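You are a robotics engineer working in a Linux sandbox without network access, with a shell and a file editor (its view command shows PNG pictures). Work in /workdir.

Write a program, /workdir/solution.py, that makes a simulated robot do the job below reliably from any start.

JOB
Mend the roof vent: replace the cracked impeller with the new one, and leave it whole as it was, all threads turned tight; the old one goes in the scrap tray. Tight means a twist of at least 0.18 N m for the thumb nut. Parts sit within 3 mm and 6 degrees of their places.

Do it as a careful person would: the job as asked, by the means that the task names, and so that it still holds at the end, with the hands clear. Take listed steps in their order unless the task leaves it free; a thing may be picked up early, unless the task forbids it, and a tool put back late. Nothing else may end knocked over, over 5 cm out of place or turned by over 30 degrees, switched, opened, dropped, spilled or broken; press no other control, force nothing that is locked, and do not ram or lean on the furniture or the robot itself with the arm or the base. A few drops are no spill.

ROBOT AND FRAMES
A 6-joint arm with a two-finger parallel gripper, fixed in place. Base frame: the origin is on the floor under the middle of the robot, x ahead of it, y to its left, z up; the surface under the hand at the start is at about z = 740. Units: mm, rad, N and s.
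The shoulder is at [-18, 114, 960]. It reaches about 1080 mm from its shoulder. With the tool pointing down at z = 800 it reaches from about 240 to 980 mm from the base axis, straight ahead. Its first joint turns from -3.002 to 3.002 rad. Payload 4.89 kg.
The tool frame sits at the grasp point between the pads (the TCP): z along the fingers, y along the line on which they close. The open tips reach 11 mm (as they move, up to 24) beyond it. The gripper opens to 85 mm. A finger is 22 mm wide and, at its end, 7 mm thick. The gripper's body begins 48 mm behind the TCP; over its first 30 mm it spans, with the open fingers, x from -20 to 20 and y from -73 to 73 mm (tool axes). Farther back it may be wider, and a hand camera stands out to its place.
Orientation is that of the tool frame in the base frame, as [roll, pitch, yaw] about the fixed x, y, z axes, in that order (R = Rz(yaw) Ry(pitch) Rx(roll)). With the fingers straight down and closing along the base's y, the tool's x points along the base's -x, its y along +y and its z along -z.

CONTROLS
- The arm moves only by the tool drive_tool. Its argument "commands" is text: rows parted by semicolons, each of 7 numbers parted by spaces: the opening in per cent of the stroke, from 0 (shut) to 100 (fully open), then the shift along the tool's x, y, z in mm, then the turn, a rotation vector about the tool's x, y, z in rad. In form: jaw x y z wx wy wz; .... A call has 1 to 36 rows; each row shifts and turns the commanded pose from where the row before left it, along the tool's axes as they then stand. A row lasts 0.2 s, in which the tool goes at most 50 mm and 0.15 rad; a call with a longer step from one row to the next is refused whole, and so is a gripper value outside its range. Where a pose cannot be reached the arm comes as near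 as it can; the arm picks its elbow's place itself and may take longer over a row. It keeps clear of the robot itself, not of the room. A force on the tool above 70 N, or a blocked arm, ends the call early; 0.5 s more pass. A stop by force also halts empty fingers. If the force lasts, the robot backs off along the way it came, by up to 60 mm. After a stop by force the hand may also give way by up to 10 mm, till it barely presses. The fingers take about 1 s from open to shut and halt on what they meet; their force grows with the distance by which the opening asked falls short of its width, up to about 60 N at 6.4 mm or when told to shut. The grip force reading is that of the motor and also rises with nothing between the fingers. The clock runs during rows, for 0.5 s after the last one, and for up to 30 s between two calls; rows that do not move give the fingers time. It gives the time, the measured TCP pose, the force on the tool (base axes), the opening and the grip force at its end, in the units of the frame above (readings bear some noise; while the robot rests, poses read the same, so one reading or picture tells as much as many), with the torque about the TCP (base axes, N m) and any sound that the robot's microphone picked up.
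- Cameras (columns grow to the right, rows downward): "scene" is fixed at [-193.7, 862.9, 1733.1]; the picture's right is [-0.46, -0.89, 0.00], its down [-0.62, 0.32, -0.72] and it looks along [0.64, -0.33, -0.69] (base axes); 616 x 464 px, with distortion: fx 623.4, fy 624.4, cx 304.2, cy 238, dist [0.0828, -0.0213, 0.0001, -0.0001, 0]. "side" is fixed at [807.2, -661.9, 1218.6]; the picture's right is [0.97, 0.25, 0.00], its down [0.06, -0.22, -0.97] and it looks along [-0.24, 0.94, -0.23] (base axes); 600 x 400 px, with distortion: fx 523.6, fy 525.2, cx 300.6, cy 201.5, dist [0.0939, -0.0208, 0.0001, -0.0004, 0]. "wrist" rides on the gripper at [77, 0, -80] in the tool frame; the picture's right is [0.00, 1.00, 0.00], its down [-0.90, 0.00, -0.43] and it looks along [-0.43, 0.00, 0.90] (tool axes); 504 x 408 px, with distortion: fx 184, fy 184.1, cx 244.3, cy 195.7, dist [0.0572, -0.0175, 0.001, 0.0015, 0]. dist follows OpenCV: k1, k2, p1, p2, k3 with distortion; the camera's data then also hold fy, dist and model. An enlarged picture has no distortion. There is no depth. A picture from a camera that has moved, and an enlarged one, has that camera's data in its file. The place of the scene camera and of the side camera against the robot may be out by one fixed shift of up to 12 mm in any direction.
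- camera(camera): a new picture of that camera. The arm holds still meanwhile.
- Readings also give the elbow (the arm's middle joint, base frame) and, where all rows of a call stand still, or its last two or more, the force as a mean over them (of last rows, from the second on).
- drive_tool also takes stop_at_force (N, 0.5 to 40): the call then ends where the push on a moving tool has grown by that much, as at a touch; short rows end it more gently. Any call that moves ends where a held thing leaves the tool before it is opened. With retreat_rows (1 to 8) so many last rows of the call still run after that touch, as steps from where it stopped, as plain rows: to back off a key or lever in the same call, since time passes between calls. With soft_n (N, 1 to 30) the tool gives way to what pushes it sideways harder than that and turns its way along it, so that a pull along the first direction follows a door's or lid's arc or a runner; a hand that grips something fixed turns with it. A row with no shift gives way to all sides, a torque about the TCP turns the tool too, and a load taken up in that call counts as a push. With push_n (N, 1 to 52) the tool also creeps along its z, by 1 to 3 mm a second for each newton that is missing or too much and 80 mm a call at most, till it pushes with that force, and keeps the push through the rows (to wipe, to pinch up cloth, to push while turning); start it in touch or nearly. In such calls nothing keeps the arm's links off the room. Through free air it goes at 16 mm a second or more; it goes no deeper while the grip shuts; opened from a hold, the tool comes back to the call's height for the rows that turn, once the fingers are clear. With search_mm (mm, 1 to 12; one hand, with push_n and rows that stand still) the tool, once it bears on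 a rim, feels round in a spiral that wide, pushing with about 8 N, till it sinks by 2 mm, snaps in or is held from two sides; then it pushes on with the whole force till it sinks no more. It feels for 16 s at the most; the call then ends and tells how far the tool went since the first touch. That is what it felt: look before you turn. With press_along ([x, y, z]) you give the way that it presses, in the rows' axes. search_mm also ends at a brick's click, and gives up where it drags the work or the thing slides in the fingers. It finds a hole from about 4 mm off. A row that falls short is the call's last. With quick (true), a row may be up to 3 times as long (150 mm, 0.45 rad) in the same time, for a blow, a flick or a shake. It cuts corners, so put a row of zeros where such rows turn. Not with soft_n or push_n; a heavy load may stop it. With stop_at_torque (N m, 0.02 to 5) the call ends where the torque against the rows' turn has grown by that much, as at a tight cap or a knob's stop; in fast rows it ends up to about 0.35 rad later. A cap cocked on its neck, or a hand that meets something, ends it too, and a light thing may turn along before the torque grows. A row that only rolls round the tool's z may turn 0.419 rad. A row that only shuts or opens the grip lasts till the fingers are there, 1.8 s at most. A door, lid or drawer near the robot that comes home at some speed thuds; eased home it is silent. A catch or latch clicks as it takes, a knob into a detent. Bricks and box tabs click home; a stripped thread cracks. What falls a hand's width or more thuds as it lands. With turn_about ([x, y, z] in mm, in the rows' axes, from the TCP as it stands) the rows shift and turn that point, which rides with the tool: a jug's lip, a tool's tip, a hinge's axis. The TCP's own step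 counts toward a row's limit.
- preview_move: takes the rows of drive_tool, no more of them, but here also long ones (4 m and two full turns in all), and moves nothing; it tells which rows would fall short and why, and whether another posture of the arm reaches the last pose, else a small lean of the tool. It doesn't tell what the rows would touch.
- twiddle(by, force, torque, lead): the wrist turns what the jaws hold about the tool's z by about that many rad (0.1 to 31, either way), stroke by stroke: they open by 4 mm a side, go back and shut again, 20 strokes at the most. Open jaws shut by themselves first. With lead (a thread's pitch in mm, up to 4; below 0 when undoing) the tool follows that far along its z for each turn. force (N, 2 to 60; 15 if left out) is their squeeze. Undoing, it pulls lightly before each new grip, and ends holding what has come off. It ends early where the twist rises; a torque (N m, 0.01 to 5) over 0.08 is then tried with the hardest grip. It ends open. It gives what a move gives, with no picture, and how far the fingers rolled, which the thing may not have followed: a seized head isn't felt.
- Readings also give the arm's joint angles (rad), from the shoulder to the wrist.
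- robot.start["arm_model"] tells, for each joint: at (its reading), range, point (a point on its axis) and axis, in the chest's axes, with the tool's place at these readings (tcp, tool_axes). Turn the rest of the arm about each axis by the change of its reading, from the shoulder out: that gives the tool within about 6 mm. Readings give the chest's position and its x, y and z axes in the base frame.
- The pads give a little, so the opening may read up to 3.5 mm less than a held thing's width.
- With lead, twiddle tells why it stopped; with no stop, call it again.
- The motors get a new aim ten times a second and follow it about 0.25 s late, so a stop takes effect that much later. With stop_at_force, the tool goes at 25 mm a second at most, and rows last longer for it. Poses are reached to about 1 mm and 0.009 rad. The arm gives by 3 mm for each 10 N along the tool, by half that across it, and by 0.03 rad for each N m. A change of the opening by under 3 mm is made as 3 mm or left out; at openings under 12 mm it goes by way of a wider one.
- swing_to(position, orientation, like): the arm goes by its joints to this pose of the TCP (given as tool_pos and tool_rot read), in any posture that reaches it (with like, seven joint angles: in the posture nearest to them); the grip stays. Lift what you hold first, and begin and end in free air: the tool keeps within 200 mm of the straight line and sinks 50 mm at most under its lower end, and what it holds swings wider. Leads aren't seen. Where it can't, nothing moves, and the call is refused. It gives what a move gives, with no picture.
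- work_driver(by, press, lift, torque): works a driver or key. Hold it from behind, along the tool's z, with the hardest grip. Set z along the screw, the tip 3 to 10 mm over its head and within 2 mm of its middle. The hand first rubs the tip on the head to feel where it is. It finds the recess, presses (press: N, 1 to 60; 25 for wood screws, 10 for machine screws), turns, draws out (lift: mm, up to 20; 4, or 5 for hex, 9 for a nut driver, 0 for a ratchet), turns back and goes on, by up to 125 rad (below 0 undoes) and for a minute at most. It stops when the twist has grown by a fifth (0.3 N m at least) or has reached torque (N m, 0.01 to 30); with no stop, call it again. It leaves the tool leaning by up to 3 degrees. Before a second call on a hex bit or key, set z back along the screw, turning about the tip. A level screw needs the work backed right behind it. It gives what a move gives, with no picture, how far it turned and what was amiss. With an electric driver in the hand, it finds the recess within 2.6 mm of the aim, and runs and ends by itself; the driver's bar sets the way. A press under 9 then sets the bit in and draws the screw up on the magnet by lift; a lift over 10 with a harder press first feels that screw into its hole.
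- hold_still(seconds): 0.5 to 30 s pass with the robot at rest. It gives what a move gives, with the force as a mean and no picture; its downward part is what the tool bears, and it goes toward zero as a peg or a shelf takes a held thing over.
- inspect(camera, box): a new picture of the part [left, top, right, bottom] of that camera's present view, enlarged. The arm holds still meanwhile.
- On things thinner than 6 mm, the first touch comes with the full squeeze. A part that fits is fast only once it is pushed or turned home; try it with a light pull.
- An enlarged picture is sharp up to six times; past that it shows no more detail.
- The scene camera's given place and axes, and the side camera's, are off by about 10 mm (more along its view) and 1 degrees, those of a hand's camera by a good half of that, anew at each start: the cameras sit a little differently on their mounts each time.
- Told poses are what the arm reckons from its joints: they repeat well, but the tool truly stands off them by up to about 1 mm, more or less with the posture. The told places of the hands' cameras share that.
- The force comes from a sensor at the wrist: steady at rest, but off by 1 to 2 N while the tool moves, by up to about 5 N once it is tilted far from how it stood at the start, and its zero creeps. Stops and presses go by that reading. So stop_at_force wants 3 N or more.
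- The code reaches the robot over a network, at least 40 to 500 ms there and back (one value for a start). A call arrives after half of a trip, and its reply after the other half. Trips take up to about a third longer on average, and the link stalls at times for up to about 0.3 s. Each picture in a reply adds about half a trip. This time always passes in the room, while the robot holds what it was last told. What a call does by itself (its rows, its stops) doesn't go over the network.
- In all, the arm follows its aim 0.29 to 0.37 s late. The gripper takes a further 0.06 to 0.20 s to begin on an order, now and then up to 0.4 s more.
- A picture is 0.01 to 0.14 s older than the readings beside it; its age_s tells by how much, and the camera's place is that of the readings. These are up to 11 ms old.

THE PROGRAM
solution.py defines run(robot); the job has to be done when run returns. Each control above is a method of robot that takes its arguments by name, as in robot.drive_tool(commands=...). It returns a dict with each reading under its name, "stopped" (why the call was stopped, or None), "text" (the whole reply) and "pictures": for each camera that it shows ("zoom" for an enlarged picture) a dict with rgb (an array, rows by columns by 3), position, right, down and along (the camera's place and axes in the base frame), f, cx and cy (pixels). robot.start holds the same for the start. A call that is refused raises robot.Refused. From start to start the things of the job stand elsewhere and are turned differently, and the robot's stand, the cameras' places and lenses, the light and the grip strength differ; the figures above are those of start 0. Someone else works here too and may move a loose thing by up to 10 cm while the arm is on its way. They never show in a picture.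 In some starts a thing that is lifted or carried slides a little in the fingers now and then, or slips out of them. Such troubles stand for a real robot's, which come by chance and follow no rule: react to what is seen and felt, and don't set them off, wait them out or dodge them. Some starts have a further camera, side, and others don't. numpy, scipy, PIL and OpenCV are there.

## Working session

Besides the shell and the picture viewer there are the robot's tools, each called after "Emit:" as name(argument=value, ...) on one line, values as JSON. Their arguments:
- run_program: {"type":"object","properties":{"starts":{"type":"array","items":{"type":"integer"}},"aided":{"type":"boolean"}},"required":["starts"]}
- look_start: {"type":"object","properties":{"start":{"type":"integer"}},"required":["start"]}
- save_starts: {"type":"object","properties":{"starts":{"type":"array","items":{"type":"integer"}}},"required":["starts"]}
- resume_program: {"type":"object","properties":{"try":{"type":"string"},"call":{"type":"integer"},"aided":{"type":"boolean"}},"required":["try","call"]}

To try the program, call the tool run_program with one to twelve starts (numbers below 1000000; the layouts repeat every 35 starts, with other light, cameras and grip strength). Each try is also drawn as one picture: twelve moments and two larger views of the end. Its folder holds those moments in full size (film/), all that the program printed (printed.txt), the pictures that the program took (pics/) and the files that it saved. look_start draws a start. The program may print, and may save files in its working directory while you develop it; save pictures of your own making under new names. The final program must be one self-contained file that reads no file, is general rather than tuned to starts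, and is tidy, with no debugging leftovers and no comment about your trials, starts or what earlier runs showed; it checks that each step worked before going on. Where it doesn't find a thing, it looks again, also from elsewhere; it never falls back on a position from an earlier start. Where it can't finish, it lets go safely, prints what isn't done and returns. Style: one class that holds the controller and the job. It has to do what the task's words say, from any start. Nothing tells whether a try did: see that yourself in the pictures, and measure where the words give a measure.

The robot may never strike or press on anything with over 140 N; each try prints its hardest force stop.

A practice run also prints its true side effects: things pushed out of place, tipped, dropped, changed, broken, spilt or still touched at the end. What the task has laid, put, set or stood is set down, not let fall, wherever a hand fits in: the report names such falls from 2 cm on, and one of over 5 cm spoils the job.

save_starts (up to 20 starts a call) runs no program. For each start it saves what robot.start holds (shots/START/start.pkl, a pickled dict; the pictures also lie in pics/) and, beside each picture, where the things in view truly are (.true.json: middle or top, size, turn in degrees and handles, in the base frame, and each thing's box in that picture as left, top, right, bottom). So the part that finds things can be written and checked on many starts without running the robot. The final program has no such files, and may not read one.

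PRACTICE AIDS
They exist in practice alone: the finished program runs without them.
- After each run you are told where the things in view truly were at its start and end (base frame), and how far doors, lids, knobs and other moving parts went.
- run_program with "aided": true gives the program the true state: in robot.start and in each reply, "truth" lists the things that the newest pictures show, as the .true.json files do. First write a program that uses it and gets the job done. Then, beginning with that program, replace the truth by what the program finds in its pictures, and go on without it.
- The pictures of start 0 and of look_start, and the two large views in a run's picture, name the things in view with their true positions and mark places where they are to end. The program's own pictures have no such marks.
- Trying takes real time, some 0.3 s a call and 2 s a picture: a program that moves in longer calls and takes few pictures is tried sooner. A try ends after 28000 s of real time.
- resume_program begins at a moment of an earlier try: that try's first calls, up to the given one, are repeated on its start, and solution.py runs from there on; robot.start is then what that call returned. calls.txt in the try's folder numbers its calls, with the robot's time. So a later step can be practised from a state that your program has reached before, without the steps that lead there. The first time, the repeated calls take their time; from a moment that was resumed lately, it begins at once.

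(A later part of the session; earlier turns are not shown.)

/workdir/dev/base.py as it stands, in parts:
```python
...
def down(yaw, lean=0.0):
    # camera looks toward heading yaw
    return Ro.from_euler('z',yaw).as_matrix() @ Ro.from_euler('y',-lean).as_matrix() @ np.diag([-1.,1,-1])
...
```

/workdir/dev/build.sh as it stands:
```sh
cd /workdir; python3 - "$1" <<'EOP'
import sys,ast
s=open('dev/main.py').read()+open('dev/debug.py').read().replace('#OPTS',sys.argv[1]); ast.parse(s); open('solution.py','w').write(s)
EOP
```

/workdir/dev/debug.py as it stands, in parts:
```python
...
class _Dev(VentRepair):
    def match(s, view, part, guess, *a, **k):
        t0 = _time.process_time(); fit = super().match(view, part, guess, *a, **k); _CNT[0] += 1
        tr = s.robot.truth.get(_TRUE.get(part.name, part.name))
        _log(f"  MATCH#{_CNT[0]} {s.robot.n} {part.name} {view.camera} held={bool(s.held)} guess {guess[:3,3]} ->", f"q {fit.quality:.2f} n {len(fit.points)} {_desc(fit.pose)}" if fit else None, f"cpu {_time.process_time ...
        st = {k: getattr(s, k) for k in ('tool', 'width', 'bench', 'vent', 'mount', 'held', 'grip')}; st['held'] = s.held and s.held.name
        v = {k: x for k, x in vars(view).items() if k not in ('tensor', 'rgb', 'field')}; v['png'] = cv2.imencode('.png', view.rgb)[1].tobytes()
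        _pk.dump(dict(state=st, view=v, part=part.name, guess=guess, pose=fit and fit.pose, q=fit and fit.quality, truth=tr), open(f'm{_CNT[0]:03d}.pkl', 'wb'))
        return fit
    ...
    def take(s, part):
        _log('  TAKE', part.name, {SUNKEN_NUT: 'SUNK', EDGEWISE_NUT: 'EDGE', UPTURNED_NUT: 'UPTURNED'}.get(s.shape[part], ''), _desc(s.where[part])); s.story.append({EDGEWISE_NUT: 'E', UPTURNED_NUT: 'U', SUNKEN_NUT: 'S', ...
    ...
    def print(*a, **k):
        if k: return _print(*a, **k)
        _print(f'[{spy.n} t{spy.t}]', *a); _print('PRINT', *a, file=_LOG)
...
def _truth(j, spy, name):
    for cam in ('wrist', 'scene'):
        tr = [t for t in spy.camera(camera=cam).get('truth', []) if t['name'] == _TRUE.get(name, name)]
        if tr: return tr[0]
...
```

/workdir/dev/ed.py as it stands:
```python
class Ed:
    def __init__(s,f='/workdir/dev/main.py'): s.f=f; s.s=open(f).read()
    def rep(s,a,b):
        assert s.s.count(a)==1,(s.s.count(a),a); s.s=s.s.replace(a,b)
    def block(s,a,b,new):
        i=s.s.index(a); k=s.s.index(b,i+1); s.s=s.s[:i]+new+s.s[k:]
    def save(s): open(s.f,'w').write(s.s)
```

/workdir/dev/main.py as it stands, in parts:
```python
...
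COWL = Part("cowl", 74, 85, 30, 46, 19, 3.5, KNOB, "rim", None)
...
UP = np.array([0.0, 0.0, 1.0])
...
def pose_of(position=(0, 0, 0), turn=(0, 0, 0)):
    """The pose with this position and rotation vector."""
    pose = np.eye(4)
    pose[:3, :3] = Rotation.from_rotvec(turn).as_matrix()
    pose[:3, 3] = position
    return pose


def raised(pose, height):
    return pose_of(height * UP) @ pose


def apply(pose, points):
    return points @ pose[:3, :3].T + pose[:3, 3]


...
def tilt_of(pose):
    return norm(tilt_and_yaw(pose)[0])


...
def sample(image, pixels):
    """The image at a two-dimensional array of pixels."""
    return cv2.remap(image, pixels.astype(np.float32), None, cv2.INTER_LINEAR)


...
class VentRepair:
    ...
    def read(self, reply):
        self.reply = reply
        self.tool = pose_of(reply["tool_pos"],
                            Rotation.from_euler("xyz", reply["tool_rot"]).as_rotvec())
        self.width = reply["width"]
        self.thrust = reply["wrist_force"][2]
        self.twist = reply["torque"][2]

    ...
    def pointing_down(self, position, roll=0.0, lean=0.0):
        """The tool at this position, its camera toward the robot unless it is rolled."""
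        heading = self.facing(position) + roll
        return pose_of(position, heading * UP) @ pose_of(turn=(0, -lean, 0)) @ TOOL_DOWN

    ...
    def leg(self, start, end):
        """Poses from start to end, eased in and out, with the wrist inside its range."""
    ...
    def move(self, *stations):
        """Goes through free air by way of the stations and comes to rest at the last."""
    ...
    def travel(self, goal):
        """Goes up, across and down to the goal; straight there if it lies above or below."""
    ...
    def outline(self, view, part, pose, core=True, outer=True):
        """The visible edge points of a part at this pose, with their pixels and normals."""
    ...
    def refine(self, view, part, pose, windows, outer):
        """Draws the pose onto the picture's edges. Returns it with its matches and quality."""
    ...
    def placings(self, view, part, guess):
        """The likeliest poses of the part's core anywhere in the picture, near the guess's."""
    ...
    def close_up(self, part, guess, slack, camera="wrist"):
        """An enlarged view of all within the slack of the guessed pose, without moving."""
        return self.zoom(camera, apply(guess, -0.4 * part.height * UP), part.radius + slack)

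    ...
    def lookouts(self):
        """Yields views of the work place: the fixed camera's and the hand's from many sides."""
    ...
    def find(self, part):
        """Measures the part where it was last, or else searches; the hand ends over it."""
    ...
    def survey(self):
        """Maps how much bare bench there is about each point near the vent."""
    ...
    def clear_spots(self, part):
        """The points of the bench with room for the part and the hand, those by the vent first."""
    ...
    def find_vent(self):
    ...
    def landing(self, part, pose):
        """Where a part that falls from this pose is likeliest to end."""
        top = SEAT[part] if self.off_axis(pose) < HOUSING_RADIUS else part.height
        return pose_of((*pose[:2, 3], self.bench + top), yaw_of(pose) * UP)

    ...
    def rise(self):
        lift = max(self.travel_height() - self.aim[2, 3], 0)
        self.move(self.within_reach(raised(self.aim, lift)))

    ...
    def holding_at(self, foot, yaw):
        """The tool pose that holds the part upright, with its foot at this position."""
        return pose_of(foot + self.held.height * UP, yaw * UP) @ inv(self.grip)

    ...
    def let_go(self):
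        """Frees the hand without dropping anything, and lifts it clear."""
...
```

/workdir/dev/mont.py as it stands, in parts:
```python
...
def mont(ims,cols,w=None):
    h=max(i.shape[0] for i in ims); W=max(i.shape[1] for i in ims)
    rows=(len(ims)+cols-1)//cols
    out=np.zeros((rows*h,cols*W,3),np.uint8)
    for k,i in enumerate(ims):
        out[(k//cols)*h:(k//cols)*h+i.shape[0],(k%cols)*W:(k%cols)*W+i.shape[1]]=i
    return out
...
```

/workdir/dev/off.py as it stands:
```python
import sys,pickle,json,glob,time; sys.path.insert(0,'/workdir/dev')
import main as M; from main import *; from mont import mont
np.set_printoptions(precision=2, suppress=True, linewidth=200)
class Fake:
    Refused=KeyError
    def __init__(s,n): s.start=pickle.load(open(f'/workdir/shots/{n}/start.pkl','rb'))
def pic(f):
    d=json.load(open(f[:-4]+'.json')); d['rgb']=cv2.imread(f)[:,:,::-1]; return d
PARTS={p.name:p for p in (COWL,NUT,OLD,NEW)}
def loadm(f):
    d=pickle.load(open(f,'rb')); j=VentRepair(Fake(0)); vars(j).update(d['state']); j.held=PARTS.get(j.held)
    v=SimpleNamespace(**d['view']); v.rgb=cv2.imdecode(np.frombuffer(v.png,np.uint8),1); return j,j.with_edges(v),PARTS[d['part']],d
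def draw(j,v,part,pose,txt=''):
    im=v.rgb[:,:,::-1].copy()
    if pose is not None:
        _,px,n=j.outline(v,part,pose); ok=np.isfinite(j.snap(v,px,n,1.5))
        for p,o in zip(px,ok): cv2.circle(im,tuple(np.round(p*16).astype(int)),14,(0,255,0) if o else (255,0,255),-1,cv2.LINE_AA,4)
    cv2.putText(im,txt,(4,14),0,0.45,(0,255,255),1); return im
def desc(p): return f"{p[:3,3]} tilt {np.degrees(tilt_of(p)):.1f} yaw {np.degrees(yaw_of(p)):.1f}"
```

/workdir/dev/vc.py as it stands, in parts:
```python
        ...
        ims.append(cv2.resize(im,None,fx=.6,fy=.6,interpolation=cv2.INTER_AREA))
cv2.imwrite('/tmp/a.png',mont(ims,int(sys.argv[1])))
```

Emit:
run_program(starts=[187,188,189,190,191,192], aided=true)

```text
start 187: the program ran to its end; ended at 65 s after 35 calls; force stops 0; side effects: none; picture: runs/037_start187/film.png
truly, at the start (base frame, mm): new impeller middle [500.0, 657.0, 759.0], turned 37.0 degrees; vent cowl middle [668.0, 577.0, 831.0], turned -45.0 degrees; cracked impeller middle [669.0, 576.0, 795.0], turned -45.0 degrees; scrap top [795.0, 435.0, 744.0], turned -45.0 degrees
truly, at the end (base frame, mm): new impeller middle [500.0, 657.0, 759.0], turned 37.0 degrees; vent cowl middle [669.0, 574.0, 832.0], turned -44.0 degrees; cracked impeller middle [669.0, 576.0, 795.0], turned -45.0 degrees; scrap top [795.0, 435.0, 744.0], turned -45.0 degrees; leaflet middle [791.0, 761.0, 873.0], turned -43.0 degrees; scrap tray middle [795.0, 435.0, 755.0], turned -45.0 degrees; lock collar middle [909.0, 330.0, 748.0], turned -45.0 degrees; lock collar middle [956.0, 377.0, 748.0], turned -45.0 degrees; lock collar middle [863.0, 283.0, 748.0], turned -45.0 degrees; lock collar middle [1003.0, 423.0, 748.0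], turned -45.0 degrees
[35 t64.8] tray the cowl slipped out of the fi

start 188: the program ran to its end; ended at 170 s after 94 calls; force stops 0; side effects: none; picture: runs/037_start188/film.png
truly, at the start (base frame, mm): new impeller middle [406.0, 784.0, 759.0], turned 25.0 degrees; vent cowl middle [527.0, 647.0, 831.0], turned -45.0 degrees; cracked impeller middle [528.0, 646.0, 795.0], turned -45.0 degrees; scrap top [654.0, 506.0, 744.0], turned -45.0 degrees
truly, at the end (base frame, mm): new impeller middle [406.0, 784.0, 759.0], turned 25.0 degrees; thumb nut middle [527.0, 647.0, 821.0], turned -21.0 degrees; vent cowl middle [683.0, 496.0, 787.0], turned -129.0 degrees; cracked impeller middle [528.0, 646.0, 795.0], turned -45.0 degrees; scrap top [668.0, 489.0, 744.0], turned -48.0 degrees; scrap tray middle [668.0, 489.0, 755.0], turned -48.0 degrees; lock collar middle [768.0, 400.0, 748.0], turned -45.0 degrees; lock collar middle [721.0, 354.0, 748.0], turned -45.0 degrees; lock collar middle [815.0, 447.0, 748.0], turned -45.0 degrees; yellow valve middle [819.0, 338.0, 779.0], turned -45.0 degrees; blue valve middle [857.0, 376.0, 779.0], turned -45.0 degrees; lock collar middle [861.0, 494.0, 748.0], turned -45.0 degrees; red valve middle [781.0, 300.0, 779.0], turned -45.0 degrees; green valve middle [895.0, 414.0, 779.0], turned -45.0 degrees; valve holder middle [841.0, 361.0, 751.0], turned -45.0 degrees; leaflet middle [751.0, 853.0, 873.0], turned -45.0 degrees
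[94 t169.4] tray k2:r51/34 k2:r93/36 k3:r162/21 k4:r217/149

start 189: the program ran to its end; ended at 70 s after 40 calls; force stops 0; side effects: none; picture: runs/037_start189/film.png
truly, at the start (base frame, mm): new impeller middle [543.0, 783.0, 759.0], turned -122.0 degrees; vent cowl middle [633.0, 612.0, 831.0], turned -45.0 degrees; cracked impeller middle [634.0, 611.0, 795.0], turned -45.0 degrees; scrap top [760.0, 470.0, 744.0], turned -45.0 degrees
truly, at the end (base frame, mm): new impeller middle [543.0, 783.0, 759.0], turned -122.0 degrees; thumb nut middle [633.0, 612.0, 821.0], turned -45.0 degrees; vent cowl middle [783.0, 441.0, 787.0], turned 105.0 degrees; cracked impeller middle [634.0, 611.0, 795.0], turned -45.0 degrees; scrap top [766.0, 462.0, 744.0], turned -44.0 degrees; scrap tray middle [766.0, 462.0, 755.0], turned -44.0 degrees; lock collar middle [874.0, 365.0, 748.0], turned -45.0 degrees; lock collar middle [827.0, 318.0, 748.0], turned -45.0 degrees; lock collar middle [921.0, 412.0, 748.0], turned -45.0 degrees; leaflet middle [865.0, 747.0, 873.0], turned -47.0 degrees; lock collar middle [967.0, 458.0, 748.0], turned -45.0 degrees; yellow valve middle [925.0, 303.0, 779.0], turned -45.0 degrees; blue valve middle [963.0, 341.0, 779.0], turned -45.0 degrees; red valve middle [887.0, 264.0, 779.0], turned -45.0 degrees; green valve middle [1001.0, 379.0, 779.0], turned -45.0 degrees; valve holder middle [948.0, 325.0, 751.0], turned -45.0 degrees
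[40 t70.2] tray k2:r228/149

start 190: the program ran to its end; ended at 76 s after 44 calls; force stops 0; side effects: none; picture: runs/037_start190/film.png
truly, at the start (base frame, mm): new impeller middle [462.0, 672.0, 759.0], turned 97.0 degrees; vent cowl middle [668.0, 647.0, 831.0], turned -45.0 degrees; cracked impeller middle [669.0, 646.0, 795.0], turned -45.0 degrees; scrap top [795.0, 506.0, 744.0], turned -45.0 degrees
truly, at the end (base frame, mm): new impeller middle [462.0, 672.0, 759.0], turned 97.0 degrees; thumb nut middle [668.0, 647.0, 821.0], turned -45.0 degrees; vent cowl middle [873.0, 433.0, 784.0], turned 154.0 degrees; cracked impeller middle [669.0, 646.0, 795.0], turned -45.0 degrees; scrap top [796.0, 504.0, 744.0], turned -45.0 degrees; scrap tray middle [796.0, 504.0, 755.0], turned -45.0 degrees; lock collar middle [911.0, 399.0, 748.0], turned -45.0 degrees; lock collar middle [863.0, 354.0, 748.0], turned -45.0 degrees; lock collar middle [956.0, 447.0, 748.0], turned -45.0 degrees; yellow valve middle [960.0, 338.0, 779.0], turned -45.0 degrees; lock collar middle [1003.0, 494.0, 748.0], turned -45.0 degrees; red valve middle [922.0, 300.0, 779.0], turned -45.0 degrees; blue valve middle [998.0, 376.0, 779.0], turned -45.0 degrees; green valve middle [1037.0, 414.0, 779.0], turned -45.0 degrees; valve holder middle [983.0, 361.0, 751.0], turned -45.0 degrees; leaflet middle [930.0, 783.0, 873.0], turned -40.0 degrees
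CRASH RuntimeError('the arm did not get to its goal') ['run', 'routes', 'move']

start 191: the program ran to its end; ended at 85 s after 40 calls; force stops 0; side effects: none; picture: runs/037_start191/film.png
truly, at the start (base frame, mm): new impeller middle [386.0, 663.0, 759.0], turned 98.0 degrees; vent cowl middle [598.0, 647.0, 831.0], turned -45.0 degrees; cracked impeller middle [598.0, 646.0, 795.0], turned -45.0 degrees; scrap top [725.0, 506.0, 744.0], turned -45.0 degrees
truly, at the end (base frame, mm): new impeller middle [386.0, 663.0, 759.0], turned 98.0 degrees; thumb nut middle [598.0, 647.0, 821.0], turned -45.0 degrees; vent cowl middle [825.0, 412.0, 782.0], turned 144.0 degrees; cracked impeller middle [598.0, 646.0, 795.0], turned -45.0 degrees; scrap top [712.0, 518.0, 744.0], turned -44.0 degrees; scrap tray middle [712.0, 518.0, 755.0], turned -44.0 degrees; lock collar middle [792.0, 354.0, 748.0], turned -45.0 degrees; lock collar middle [889.0, 446.0, 748.0], turned -44.0 degrees; lock collar middle [861.0, 369.0, 748.0], turned -41.0 degrees; yellow valve middle [890.0, 338.0, 779.0], turned -45.0 degrees; blue valve middle [928.0, 376.0, 779.0], turned -45.0 degrees; lock collar middle [932.0, 494.0, 748.0], turned -45.0 degrees; red valve middle [851.0, 300.0, 779.0], turned -45.0 degrees; green valve middle [966.0, 414.0, 779.0], turned -45.0 degrees; valve holder middle [912.0, 361.0, 751.0], turned -45.0 degrees; leaflet middle [819.0, 843.0, 873.0], turned -39.0 degrees
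[40 t84.0] tray k4:r326/180

start 192: the program ran to its end; ended at 112 s after 58 calls; force stops 0; side effects: none; picture: runs/037_start192/film.png
truly, at the start (base frame, mm): new impeller middle [286.0, 524.0, 759.0], turned 40.0 degrees; vent cowl middle [527.0, 576.0, 831.0], turned -45.0 degrees; cracked impeller middle [528.0, 575.0, 795.0], turned -45.0 degrees; scrap top [654.0, 435.0, 744.0], turned -45.0 degrees
truly, at the end (base frame, mm): new impeller middle [286.0, 524.0, 759.0], turned 40.0 degrees; thumb nut middle [527.0, 576.0, 821.0], turned -45.0 degrees; vent cowl middle [731.0, 329.0, 783.0], turned 143.0 degrees; cracked impeller middle [528.0, 575.0, 795.0], turned -45.0 degrees; scrap top [652.0, 433.0, 744.0], turned -45.0 degrees; scrap tray middle [652.0, 433.0, 755.0], turned -45.0 degrees; lock collar middle [769.0, 329.0, 748.0], turned -56.0 degrees; lock collar middle [815.0, 376.0, 748.0], turned -45.0 degrees; lock collar middle [727.0, 259.0, 748.0], turned -35.0 degrees; yellow valve middle [819.0, 267.0, 779.0], turned -45.0 degrees; blue valve middle [857.0, 305.0, 779.0], turned -45.0 degrees; lock collar middle [861.0, 423.0, 748.0], turned -45.0 degrees; red valve middle [781.0, 229.0, 779.0], turned -45.0 degrees; green valve middle [895.0, 344.0, 779.0], turned -45.0 degrees; valve holder middle [841.0, 290.0, 751.0], turned -45.0 degrees; leaflet middle [695.0, 759.0, 873.0], turned -52.0 degrees
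[58 t111.8] tray k2:r195/0 k3:r320/178
```

```bash
cd /workdir/dev; cat >> debug.py <<'E'
def _dump(j, view, tag, truth):
    st = {k: getattr(j, k) for k in ('tool', 'width', 'bench', 'vent', 'mount', 'held', 'grip')}; st['held'] = j.held and j.held.name
    v = {k: x for k, x in vars(view).items() if k not in ('tensor', 'rgb', 'field')}; v['png'] = cv2.imencode('.png', view.rgb)[1].tobytes()
    _pk.dump(dict(state=st, view=v, part='cowl', guess=None, truth=truth), open(f'u{tag}.pkl', 'wb'))
def _fling(j, spy):
    spot = j.clear_spots(COWL)[0]
    for n in range(5):
        try: j.let_go(); j.find(COWL); j.take(COWL); j.rise(); j.travel(j.holding_at(j.vent + 100 * UP, 0))
        except RuntimeError: continue
        d = (spot - j.vent) / norm(spot - j.vent)
        path = j.leg(j.aim, j.holding_at(j.vent + 230 * d + 100 * UP, 0)); k = spy.rng.integers(1, 3)
        poses = [j.aim] + path[:k + 3]; rows = []
        for i, (b, c) in enumerate(zip(poses, poses[1:])):
            st = inv(b) @ c; rows.append(' '.join('%.4f' % v for v in [0 if i < k else 70, *st[:3, 3], *Rotation.from_matrix(st[:3, :3]).as_rotvec()]))
        j.read(spy.drive_tool(commands='; '.join(rows))); j.aim = j.tool.copy(); j.opening = 70
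        j.held = None; j.fallen.add(COWL); j.where[COWL] = j.landing(COWL, j.tool @ j.grip); spy.hold_still(seconds=1.0)
        j.move(raised(j.aim, 30)); t = _truth(j, spy, 'cowl'); rel = t and np.array(t['centre']) - j.vent
        print('FLUNG', f"r{norm(rel[:2]):.0f}/{t['tilt']}" if t and rel[2] > 0 else 'floor')
        if not t or rel[2] < 0: return None
        if t['tilt'] > 50: return t
def upviews(j, spy):
    j.find_vent(); j.survey()
    if not _fling(j, spy): return
    for n, view in enumerate(j.lookouts()): _dump(j, view, f'L{n}', spy.truth['vent cowl'])
    t = spy.truth['vent cowl']; guess = pose_of(np.array(t['centre']) + 40 * UP)
    _dump(j, j.close_up(COWL, guess, 25, 'scene'), 'S', t)
    for n, (h, back, roll) in enumerate(((200, 60, 0), (170, 0, 0), (170, 0, 2), (170, 0, -2))):
        j.travel(j.pointing_down((*guess[:2, 3], j.bench + h), roll) @ pose_of((back, 0, 0)))
        _dump(j, j.close_up(COWL, guess, 45 if back else 16), f'C{n}', spy.truth['vent cowl'])
E
sh build.sh "EXP='upviews'"
```

```text
(no output)
```

Emit:
run_program(starts=[193,194,195,196,197,198,199,200], aided=true)

```text
start 193: the program ran to its end; ended at 110 s after 63 calls; force stops 0; side effects: none; picture: runs/038_start193/film.png
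truly, at the start (base frame, mm): new impeller middle [503.0, 812.0, 759.0], turned 122.0 degrees; vent cowl middle [598.0, 647.0, 831.0], turned -45.0 degrees; cracked impeller middle [598.0, 646.0, 795.0], turned -45.0 degrees; scrap top [725.0, 506.0, 744.0], turned -45.0 degrees; lock collar middle [792.0, 354.0, 748.0], turned -45.0 degrees; red valve middle [851.0, 300.0, 779.0], turned -45.0 degrees
truly, at the end (base frame, mm): new impeller middle [503.0, 812.0, 759.0], turned 122.0 degrees; thumb nut middle [598.0, 647.0, 821.0], turned -45.0 degrees; vent cowl middle [391.0, 406.0, 782.0], turned -55.0 degrees; cracked impeller middle [598.0, 646.0, 795.0], turned -45.0 degrees; scrap top [725.0, 506.0, 744.0], turned -45.0 degrees; scrap tray middle [725.0, 506.0, 755.0], turned -45.0 degrees; lock collar middle [792.0, 354.0, 748.0], turned -45.0 degrees
[40 t68.1] FLUNG r317/180

start 194: the program ran to its end; ended at 120 s after 63 calls; force stops 0; side effects: none; picture: runs/038_start194/film.png
truly, at the start (base frame, mm): new impeller middle [431.0, 769.0, 759.0], turned -136.0 degrees; vent cowl middle [527.0, 576.0, 831.0], turned -45.0 degrees; cracked impeller middle [528.0, 575.0, 795.0], turned -45.0 degrees; scrap top [654.0, 435.0, 744.0], turned -45.0 degrees
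truly, at the end (base frame, mm): new impeller middle [431.0, 769.0, 759.0], turned -136.0 degrees; thumb nut middle [527.0, 576.0, 821.0], turned -45.0 degrees; vent cowl middle [329.0, 385.0, 782.0], turned -45.0 degrees; cracked impeller middle [528.0, 575.0, 795.0], turned -45.0 degrees; scrap top [654.0, 435.0, 744.0], turned -45.0 degrees; scrap tray middle [654.0, 435.0, 755.0], turned -45.0 degrees; lock collar middle [721.0, 283.0, 748.0], turned -45.0 degrees
[40 t74.5] FLUNG r276/180

start 195: the program ran to its end; ended at 83 s after 40 calls; force stops 0; side effects: rv cowl on the floor; picture: runs/038_start195/film.png
truly, at the start (base frame, mm): new impeller middle [436.0, 768.0, 759.0], turned -18.0 degrees; vent cowl middle [598.0, 647.0, 831.0], turned -45.0 degrees; cracked impeller middle [598.0, 646.0, 795.0], turned -45.0 degrees; scrap top [725.0, 506.0, 744.0], turned -45.0 degrees
truly, at the end (base frame, mm): new impeller middle [436.0, 768.0, 759.0], turned -18.0 degrees; thumb nut middle [598.0, 647.0, 821.0], turned -45.0 degrees; vent cowl middle [214.0, 281.0, 43.0], turned -74.0 degrees; cracked impeller middle [598.0, 646.0, 795.0], turned -45.0 degrees; scrap top [725.0, 506.0, 744.0], turned -45.0 degrees; scrap tray middle [725.0, 506.0, 755.0], turned -45.0 degrees; lock collar middle [792.0, 354.0, 748.0], turned -45.0 degrees; lock collar middle [839.0, 400.0, 748.0], turned -45.0 degrees; leaflet middle [787.0, 857.0, 873.0], turned -36.0 degrees; lock collar middle [885.0, 447.0, 748.0], turned -45.0 degrees
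[40 t82.2] FLUNG floor

start 196: the program ran to its end; ended at 107 s after 64 calls; force stops 0; side effects: none; picture: runs/038_start196/film.png
truly, at the start (base frame, mm): new impeller middle [544.0, 712.0, 759.0], turned -81.0 degrees; vent cowl middle [633.0, 541.0, 831.0], turned -45.0 degrees; cracked impeller middle [634.0, 540.0, 795.0], turned -45.0 degrees; scrap top [760.0, 400.0, 744.0], turned -45.0 degrees
truly, at the end (base frame, mm): new impeller middle [544.0, 712.0, 759.0], turned -81.0 degrees; thumb nut middle [633.0, 541.0, 821.0], turned -45.0 degrees; vent cowl middle [542.0, 198.0, 783.0], turned -49.0 degrees; cracked impeller middle [634.0, 540.0, 795.0], turned -45.0 degrees; scrap top [760.0, 400.0, 744.0], turned -45.0 degrees; lock collar middle [827.0, 247.0, 748.0], turned -45.0 degrees; scrap tray middle [760.0, 400.0, 755.0], turned -45.0 degrees; red valve middle [887.0, 194.0, 779.0], turned -45.0 degrees; lock collar middle [874.0, 294.0, 748.0], turned -45.0 degrees; yellow valve middle [925.0, 232.0, 779.0], turned -45.0 degrees; lock collar middle [921.0, 341.0, 748.0], turned -45.0 degrees; valve holder middle [948.0, 255.0, 751.0], turned -45.0 degrees; blue valve middle [963.0, 270.0, 779.0], turned -45.0 degrees
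[41 t66.8] FLUNG r355/149

start 197: the program ran to its end; ended at 111 s after 63 calls; force stops 0; side effects: none; picture: runs/038_start197/film.png
truly, at the start (base frame, mm): new impeller middle [385.0, 648.0, 759.0], turned 76.0 degrees; vent cowl middle [598.0, 576.0, 831.0], turned -45.0 degrees; cracked impeller middle [598.0, 575.0, 795.0], turned -45.0 degrees; scrap top [725.0, 435.0, 744.0], turned -45.0 degrees
truly, at the end (base frame, mm): new impeller middle [385.0, 648.0, 759.0], turned 76.0 degrees; thumb nut middle [598.0, 576.0, 821.0], turned -45.0 degrees; vent cowl middle [452.0, 358.0, 783.0], turned -16.0 degrees; cracked impeller middle [598.0, 575.0, 795.0], turned -45.0 degrees; scrap top [725.0, 435.0, 744.0], turned -45.0 degrees; scrap tray middle [725.0, 435.0, 755.0], turned -45.0 degrees; lock collar middle [792.0, 283.0, 748.0], turned -45.0 degrees; lock collar middle [839.0, 330.0, 748.0], turned -45.0 degrees; red valve middle [851.0, 229.0, 779.0], turned -45.0 degrees
[40 t68.7] FLUNG r265/149

start 198: the program ran to its end; ended at 131 s after 65 calls; force stops 0; side effects: none; picture: runs/038_start198/film.png
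truly, at the start (base frame, mm): new impeller middle [432.0, 525.0, 759.0], turned 85.0 degrees; vent cowl middle [598.0, 647.0, 831.0], turned -45.0 degrees; cracked impeller middle [598.0, 646.0, 795.0], turned -45.0 degrees; scrap top [725.0, 506.0, 744.0], turned -45.0 degrees
truly, at the end (base frame, mm): new impeller middle [432.0, 525.0, 759.0], turned 85.0 degrees; thumb nut middle [598.0, 647.0, 821.0], turned -45.0 degrees; vent cowl middle [571.0, 351.0, 783.0], turned 29.0 degrees; cracked impeller middle [598.0, 646.0, 795.0], turned -45.0 degrees; scrap top [725.0, 506.0, 744.0], turned -45.0 degrees; scrap tray middle [725.0, 506.0, 755.0], turned -45.0 degrees; lock collar middle [792.0, 354.0, 748.0], turned -45.0 degrees; red valve middle [851.0, 300.0, 779.0], turned -45.0 degrees; lock collar middle [839.0, 400.0, 748.0], turned -45.0 degrees; yellow valve middle [890.0, 338.0, 779.0], turned -45.0 degrees; lock collar middle [885.0, 447.0, 748.0], turned -45.0 degrees; valve holder middle [912.0, 361.0, 751.0], turned -45.0 degrees; blue valve middle [928.0, 376.0, 779.0], turned -45.0 degrees; lock collar middle [932.0, 494.0, 748.0], turned -45.0 degrees; green valve middle [966.0, 414.0, 779.0], turned -45.0 degrees
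[42 t82.5] FLUNG r300/149

start 199: the program ran to its end; ended at 122 s after 62 calls; force stops 0; side effects: none; picture: runs/038_start199/film.png
truly, at the start (base frame, mm): new impeller middle [571.0, 699.0, 759.0], turned 153.0 degrees; vent cowl middle [704.0, 541.0, 831.0], turned -45.0 degrees; cracked impeller middle [705.0, 540.0, 795.0], turned -45.0 degrees; scrap top [831.0, 400.0, 744.0], turned -45.0 degrees
truly, at the end (base frame, mm): new impeller middle [571.0, 699.0, 759.0], turned 153.0 degrees; thumb nut middle [704.0, 541.0, 821.0], turned -45.0 degrees; vent cowl middle [535.0, 312.0, 782.0], turned -12.0 degrees; cracked impeller middle [705.0, 540.0, 795.0], turned -45.0 degrees; scrap top [831.0, 400.0, 744.0], turned -45.0 degrees; scrap tray middle [831.0, 400.0, 755.0], turned -45.0 degrees; lock collar middle [898.0, 247.0, 748.0], turned -45.0 degrees; lock collar middle [945.0, 294.0, 748.0], turned -45.0 degrees
[39 t74.8] FLUNG r284/180

start 200: the program ran to its end; ended at 137 s after 63 calls; force stops 0; side effects: none; picture: runs/038_start200/film.png
truly, at the start (base frame, mm): new impeller middle [469.0, 824.0, 759.0], turned -63.0 degrees; vent cowl middle [598.0, 647.0, 831.0], turned -45.0 degrees; cracked impeller middle [598.0, 646.0, 795.0], turned -45.0 degrees; scrap top [725.0, 506.0, 744.0], turned -45.0 degrees
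truly, at the end (base frame, mm): new impeller middle [469.0, 824.0, 759.0], turned -63.0 degrees; thumb nut middle [598.0, 647.0, 821.0], turned -45.0 degrees; vent cowl middle [498.0, 324.0, 783.0], turned 3.0 degrees; cracked impeller middle [598.0, 646.0, 795.0], turned -45.0 degrees; scrap top [725.0, 506.0, 744.0], turned -45.0 degrees; scrap tray middle [725.0, 506.0, 755.0], turned -45.0 degrees; lock collar middle [792.0, 354.0, 748.0], turned -45.0 degrees; lock collar middle [839.0, 400.0, 748.0], turned -45.0 degrees; yellow valve middle [890.0, 338.0, 779.0], turned -45.0 degrees; lock collar middle [885.0, 447.0, 748.0], turned -45.0 degrees; valve holder middle [912.0, 361.0, 751.0], turned -45.0 degrees
[40 t84.2] FLUNG r335/149
```

```bash
cd /workdir/dev; python3 - <<'E'
from off import *
ims=[]
for s,tags in ((193,'C0 C1 L4'),(197,'C0 C1 C2'),(200,'C0 C1 L6')):
    for t in tags.split():
        j,v,p,d=loadm(f'/workdir/runs/038_start{s}/u{t}.pkl'); im=cv2.resize(v.rgb[:,:,::-1],(504,408)); cv2.putText(im,f'{s} {t}',(4,14),0,0.45,(0,255,255),1); ims.append(im)
    print(d['truth'])
cv2.imwrite('/tmp/a.png',mont(ims,3))
E
```

```text
{'name': 'vent cowl', 'centre': [391.0, 406.0, 782.0], 'size': [148.0, 148.0, 85.0], 'yaw': -55.0, 'tilt': 180, 'foot_top_z': [740.0, 825.0]}
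{'name': 'vent cowl', 'centre': [451.0, 358.0, 783.0], 'size': [148.0, 148.0, 85.0], 'yaw': -16.0, 'tilt': 149, 'foot_top_z': [699.0, 868.0]}
{'name': 'vent cowl', 'centre': [498.0, 326.0, 783.0], 'size': [148.0, 148.0, 85.0], 'yaw': 3.0, 'tilt': 149, 'foot_top_z': [703.0, 864.0]}
```

View /tmp/a.png

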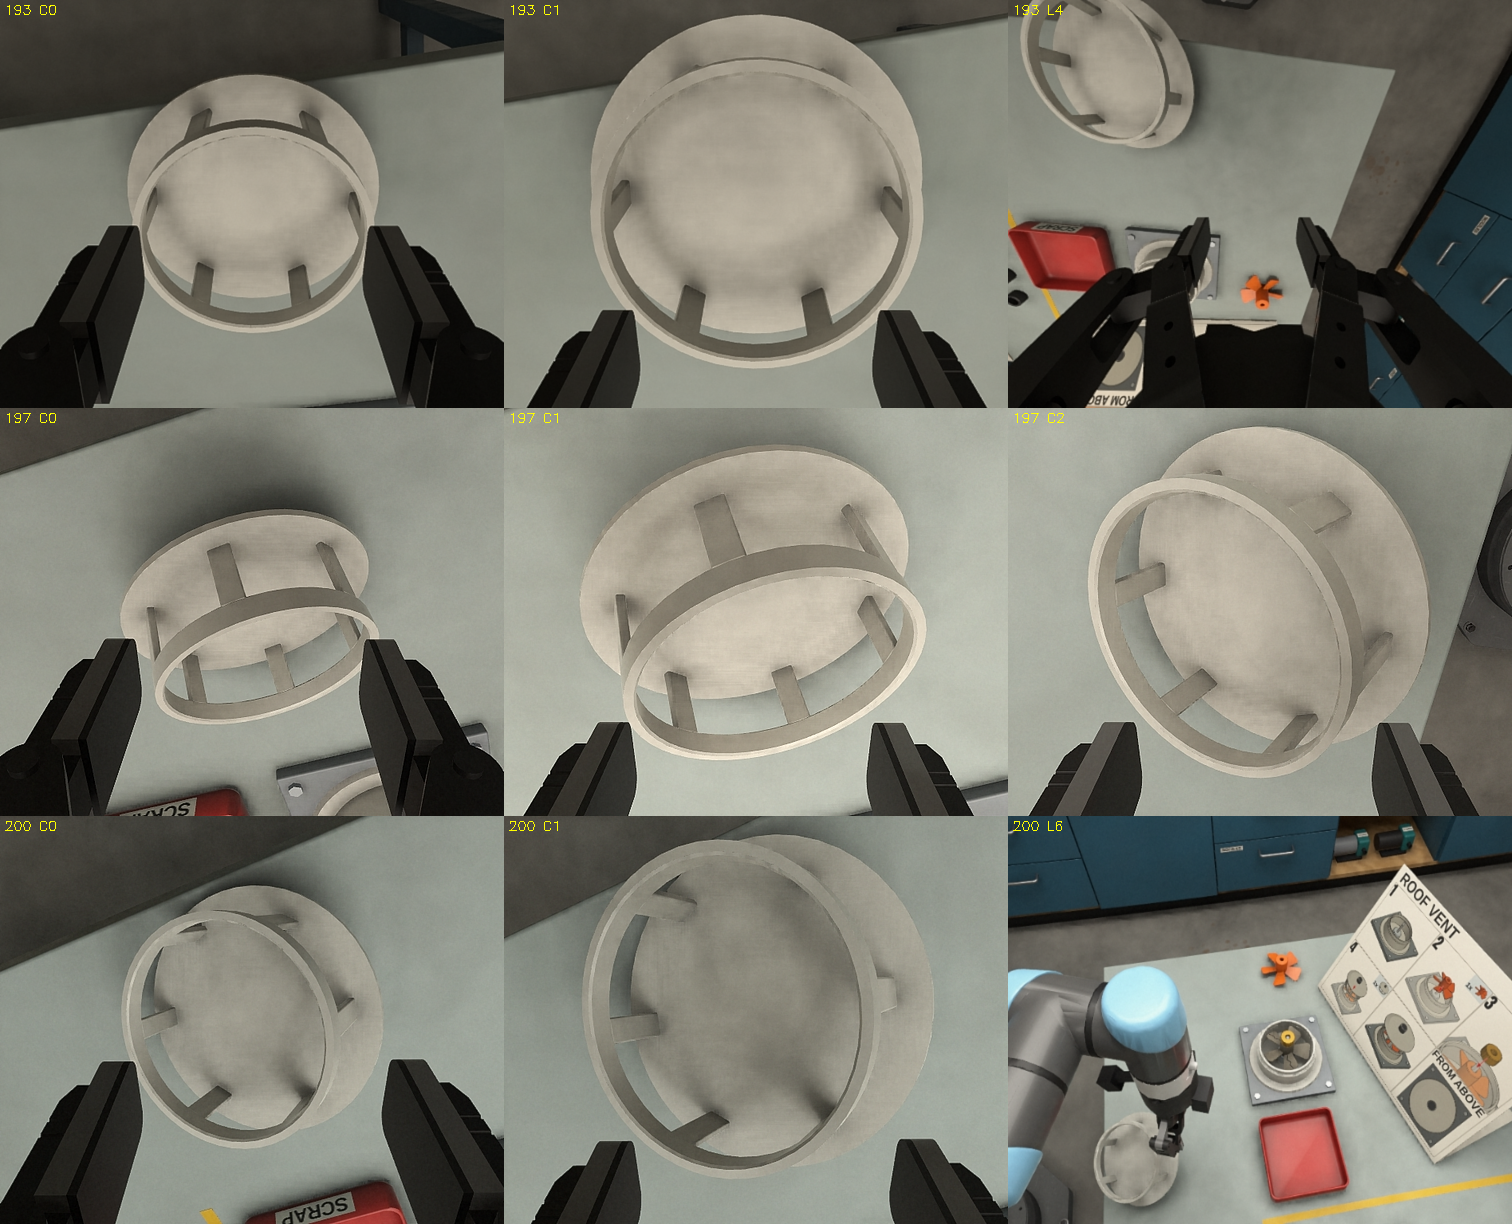

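```bash
cd /workdir/dev; cat > t10.py <<'E'
from off import *
# radial edge profiles about the flat upturned cowl
for s in (193,194,199):
    V=[loadm(f'/workdir/runs/038_start{s}/uC{n}.pkl') for n in range(4)]
    t=V[0][3]['truth']; c=np.array([*t['centre'][:2],V[0][0].bench+85])
    def score(c,r,h,half='all'):
        out=[]
        for j,v,_,_ in V:
            p=COWL._replace(rings=((r,h,half),),skirt=None,waist=1000)
            _,px,n=j.outline(v,p,pose_of(c)); x,y=n.T
            T=sample(v.tensor,px[None])[0]; a=(T*np.c_[x*x,y*y,2*x*y]).sum(1); out.append(a/(a+6*v.noise))
        return np.concatenate(out).mean()
    best=max(((score(c+(dx,dy,0),r,0),dx,dy,r) for dx in np.arange(-2,2.1,.5) for dy in np.arange(-2,2.1,.5) for r in np.arange(54,66,.5)))
    print(s,best); c+=(best[1],best[2],0)
    print(' top',[(float(r),round(float(score(c,r,0)),2)) for r in np.arange(54,64,.5)])
    for r,half in ((57,'far'),(60.5,'near'),(74,'all')):
        hs=np.arange(-55,-4,.5); S=np.array([score(c,r,h,half) for h in hs]); i=[k for k in range(1,len(S)-1) if S[k]>S[k-1] and S[k]>=S[k+1] and S[k]>.25]
        print(' ',r,[(float(hs[k]),round(float(S[k]),2)) for k in i])
E
python3 t10.py
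```

```text
193 (np.float64(0.808281978580545), np.float64(-1.0), np.float64(0.0), np.float64(57.0))
 top [(54.0, 0.46), (54.5, 0.56), (55.0, 0.64), (55.5, 0.69), (56.0, 0.74), (56.5, 0.78), (57.0, 0.81), (57.5, 0.74), (58.0, 0.49), (58.5, 0.21), (59.0, 0.25), (59.5, 0.39), (60.0, 0.58), (60.5, 0.76), (61.0, 0.8), (61.5, 0.65), (62.0, 0.34), (62.5, 0.24), (63.0, 0.19), (63.5, 0.18)]
  57 [(-47.0, 0.35), (-42.0, 0.33), (-30.0, 0.25), (-19.5, 0.43), (-13.5, 0.75)]
  60.5 [(-46.0, 0.31), (-44.0, 0.31), (-13.5, 0.89), (-11.0, 0.88), (-5.5, 0.91)]
  74 [(-46.5, 0.85), (-39.0, 0.58), (-30.5, 0.42), (-27.0, 0.51), (-19.0, 0.46)]
194 (np.float64(0.8053764961854332), np.float64(0.5), np.float64(-0.5), np.float64(61.0))
 top [(54.0, 0.37), (54.5, 0.48), (55.0, 0.57), (55.5, 0.64), (56.0, 0.7), (56.5, 0.72), (57.0, 0.73), (57.5, 0.72), (58.0, 0.45), (58.5, 0.13), (59.0, 0.1), (59.5, 0.27), (60.0, 0.52), (60.5, 0.75), (61.0, 0.81), (61.5, 0.66), (62.0, 0.38), (62.5, 0.24), (63.0, 0.17), (63.5, 0.15)]
  57 [(-46.0, 0.29), (-41.0, 0.25), (-21.0, 0.37), (-13.0, 0.73)]
  60.5 [(-14.0, 0.73), (-13.0, 0.73), (-9.5, 0.78)]
  74 [(-45.5, 0.81), (-36.5, 0.48), (-31.0, 0.39), (-29.5, 0.39), (-24.5, 0.46), (-17.0, 0.4)]
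199 (np.float64(0.7905820535095925), np.float64(-0.5), np.float64(-0.5), np.float64(61.0))
 top [(54.0, 0.38), (54.5, 0.5), (55.0, 0.6), (55.5, 0.67), (56.0, 0.71), (56.5, 0.72), (57.0, 0.73), (57.5, 0.69), (58.0, 0.42), (58.5, 0.1), (59.0, 0.11), (59.5, 0.27), (60.0, 0.52), (60.5, 0.74), (61.0, 0.79), (61.5, 0.65), (62.0, 0.39), (62.5, 0.22), (63.0, 0.15), (63.5, 0.17)]
  57 [(-45.5, 0.29), (-41.0, 0.26), (-20.5, 0.38), (-13.0, 0.71)]
  60.5 [(-44.0, 0.25), (-11.5, 0.8), (-10.5, 0.8), (-5.0, 0.87)]
  74 [(-45.5, 0.81), (-37.0, 0.47), (-29.0, 0.37), (-25.0, 0.43), (-17.5, 0.39)]
```

```bash
cd /workdir/dev; python3 - <<'E'
from ed import Ed
e=Ed()
e.rep('''# radius and height: the whole part. waist: its width where it is gripped. gape: the opening with
# which the fingers come down. bite: how far their tips reach down it. play: how far waist and bite
# may be off. rings: its circular edges as (radius, height, the half that shows). skirt: what
# stands out below. hues: its colour in degrees, or None for dull and dark.
Part = namedtuple("Part", "name radius height waist gape bite play rings skirt hues")
''','''# radius and height: the whole part. waist: its width where it is gripped. gape: the opening with
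# which the fingers come down. bite: how far their tips reach down it. play: how far waist and bite
# may be off. rings: its circular edges as (radius, height, the half that shows). skirt: what
# stands out below. hues: its colour in degrees, or None for dull. offset: how far from its axis
# it is gripped. tilts: the ways in which it may lean when it is looked for.
Part = namedtuple("Part", "name radius height waist gape bite play rings skirt hues offset tilts",
                  defaults=(0, tuple(product((-0.3, 0, 0.3), repeat=2))))
COMPASS = np.arange(32) * np.pi / 16
''')
e.rep('''CELL = 4
COMPASS = np.arange(32) * np.pi / 16
''','''CELL = 4
''')
e.rep('''COWL_RIM = -36.4
''','''# The cowl on its head stands on its knob or leans on knob and hat, with its foot ring on top.
COWL_RIM, COWL_LEAN = -36.4, 0.54
UPTURNED_COWL = COWL._replace(
    waist=4, gape=24, bite=11, skirt=None, offset=59,
    rings=((57, 0, "all"), (61, 0, "all"), (57, -13, "far"), (61, -12, "near"), (74, -45.7, "all")),
    tilts=((0, 0), *zip(COWL_LEAN * np.cos(COMPASS), COWL_LEAN * np.sin(COMPASS))))
CLASPED_COWL = COWL._replace(waist=55, gape=76, play=8, rings=())  # between foot ring and hat
''')
e.rep('''        if distance > 2 * radius:
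''','''        if distance > 2 * radius and not part.offset:
''')
e.rep('''        for scale, *tilt in product((0.86, 0.93, 1, 1.07, 1.15), (-0.3, 0, 0.3), (-0.3, 0, 0.3)):
''','''        for scale, tilt in product((0.86, 0.93, 1, 1.07, 1.15), part.tilts):
''')
e.save()
E
cat > t11.py <<'E'
from off import *
ims=[]
for s in (193,194,196,197,198,199,200):
    for tag in sys.argv[1].split(','):
        j,v,_,d=loadm(f'/workdir/runs/038_start{s}/u{tag}.pkl'); t=d['truth']
        g=pose_of((t['centre'][0]+20,t['centre'][1]-15,j.bench+85)); t0=time.time()
        fit=j.match(v,UPTURNED_COWL,g); dt=time.time()-t0; up=j.match(v,COWL,g)
        print(s,tag,fit and (round(float(fit.quality),2),apply(fit.pose,-42.5*UP)-t['centre'],round(float(np.degrees(tilt_of(fit.pose))),1)),180-t['tilt'],'%.1fs'%dt,'upright',up and up.quality)
        ims.append(draw(j,v,UPTURNED_COWL,fit.pose if fit else None,f'{s} {tag}'))
cv2.imwrite('/tmp/a.png',mont([cv2.resize(i,(378,306)) for i in ims[:12]],4))
E
python3 t11.py C0,C1,C2,S
```

```text
193 C0 (0.76, array([-0.9 , -0.02,  0.42]), 0.1) 0 0.7s upright None
193 C1 (0.8, array([-0.88, -0.05,  0.77]), 0.3) 0 0.6s upright None
193 C2 None 0 0.6s upright None
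193 S (0.72, array([-14.98,   4.8 , -10.95]), 0.4) 0 0.7s upright None
194 C0 (0.75, array([ 0.46, -0.13, -0.08]), 0.1) 0 0.6s upright None
194 C1 (0.84, array([ 0.2 , -0.34,  0.15]), 0.3) 0 0.6s upright None
194 C2 (0.77, array([ 0.46, -0.41,  0.15]), 0.2) 0 0.6s upright None
194 S None 0 0.8s upright None
196 C0 None 31 0.7s upright None
196 C1 None 31 0.6s upright None
196 C2 None 31 0.7s upright None
196 S (0.81, array([ 13.63,   4.74, -10.77]), 29.3) 31 0.7s upright None
197 C0 (0.6, array([ 2.51, -0.36, -2.39]), 30.4) 31 0.7s upright None
197 C1 None 31 0.7s upright None
197 C2 None 31 0.6s upright None
197 S (0.79, array([-17.39, -15.94,   8.62]), 30.7) 31 0.8s upright None
198 C0 None 31 0.7s upright None
198 C1 None 31 0.6s upright None
198 C2 None 31 0.6s upright None
198 S (0.74, array([ 10.57, -23.37,   2.76]), 31.0) 31 0.7s upright None
199 C0 None 0 0.6s upright None
199 C1 None 0 0.6s upright None
199 C2 (0.74, array([-0.64, -0.59,  0.6 ]), 0.2) 0 0.6s upright None
199 S None 0 0.7s upright None
200 C0 (0.83, array([-0.75, -0.24, -0.54]), 30.4) 31 0.6s upright None
200 C1 None 31 0.6s upright None
200 C2 (0.57, array([ 0.14, -0.42, -1.06]), 30.0) 31 0.7s upright None
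200 S (0.71, array([-1.07,  6.21,  2.88]), 30.0) 31 0.8s upright None
```

```bash
cd /workdir/dev; cat > t12.py <<'E'
from off import *
ims=[]
for s,tag in ((193,'C2'),(196,'C0'),(196,'C1'),(197,'C1'),(198,'C0'),(198,'C1'),(199,'C0'),(200,'C1')):
    j,v,_,d=loadm(f'/workdir/runs/038_start{s}/u{tag}.pkl'); t=d['truth']
    g=pose_of((t['centre'][0]+20,t['centre'][1]-15,j.bench+85))
    P=j.placings(v,UPTURNED_COWL,g); R=[]
    for W in ((5,3,2),(14,9,5,3,2),(20,14,9,9,5,3,2)):
        F=[j.refine(v,UPTURNED_COWL,p,W,False) for p in P]; R.append([f and round(float(f.quality),2) for f in F])
    print(s,tag,P and apply(P[0],-42.5*UP)-t['centre'],R)
    ims.append(draw(j,v,UPTURNED_COWL,P[0] if P else None,f'{s} {tag}'))
cv2.imwrite('/tmp/a.png',mont([cv2.resize(i,(378,306)) for i in ims],4))
E
python3 t12.py
```

```text
193 C2 [ 1.03 -1.35 -1.38] [[0.48, 0.39, 0.39, 0.32, 0.4], [0.78, 0.38, 0.41, 0.39, 0.38], [0.78, 0.38, 0.41, 0.79, 0.36]]
196 C0 [ 1.24 -2.89  0.86] [[0.39, 0.34, 0.34, 0.29, 0.3], [0.67, 0.44, 0.66, 0.31, 0.31], [0.67, 0.67, 0.67, 0.29, 0.3]]
196 C1 [  2.29   2.08 -11.55] [[0.28, 0.28, 0.27, 0.3, 0.28], [0.27, 0.67, 0.34, 0.4, 0.29], [0.29, 0.71, 0.7, 0.43, 0.28]]
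197 C1 [ 1.3  -1.49 -6.77] [[0.3, 0.31, 0.3, 0.32, 0.46], [0.72, 0.37, 0.44, 0.32, 0.74], [0.74, 0.74, 0.44, 0.55, 0.74]]
198 C0 [  5.52   2.34 -10.39] [[0.41, 0.33, 0.35, 0.5, 0.37], [0.68, 0.41, 0.68, 0.68, 0.48], [0.68, 0.68, 0.68, 0.68, 0.68]]
198 C1 [ 0.93  0.95 -8.59] [[0.25, 0.17, 0.28, 0.26, 0.28], [0.66, 0.26, 0.28, 0.23, 0.47], [0.69, 0.22, 0.37, 0.25, 0.47]]
199 C0 [ 31.84  14.59 -32.19] [[0.34, 0.33, 0.39, 0.33, 0.37], [0.37, 0.4, 0.43, 0.39, 0.34], [0.37, 0.41, 0.5, 0.4, 0.35]]
200 C1 [ 5.77 -7.43  4.44] [[0.31, 0.47, 0.31, 0.34, 0.32], [0.37, 0.53, 0.35, 0.81, 0.35], [0.33, 0.81, 0.35, 0.8, 0.36]]
```

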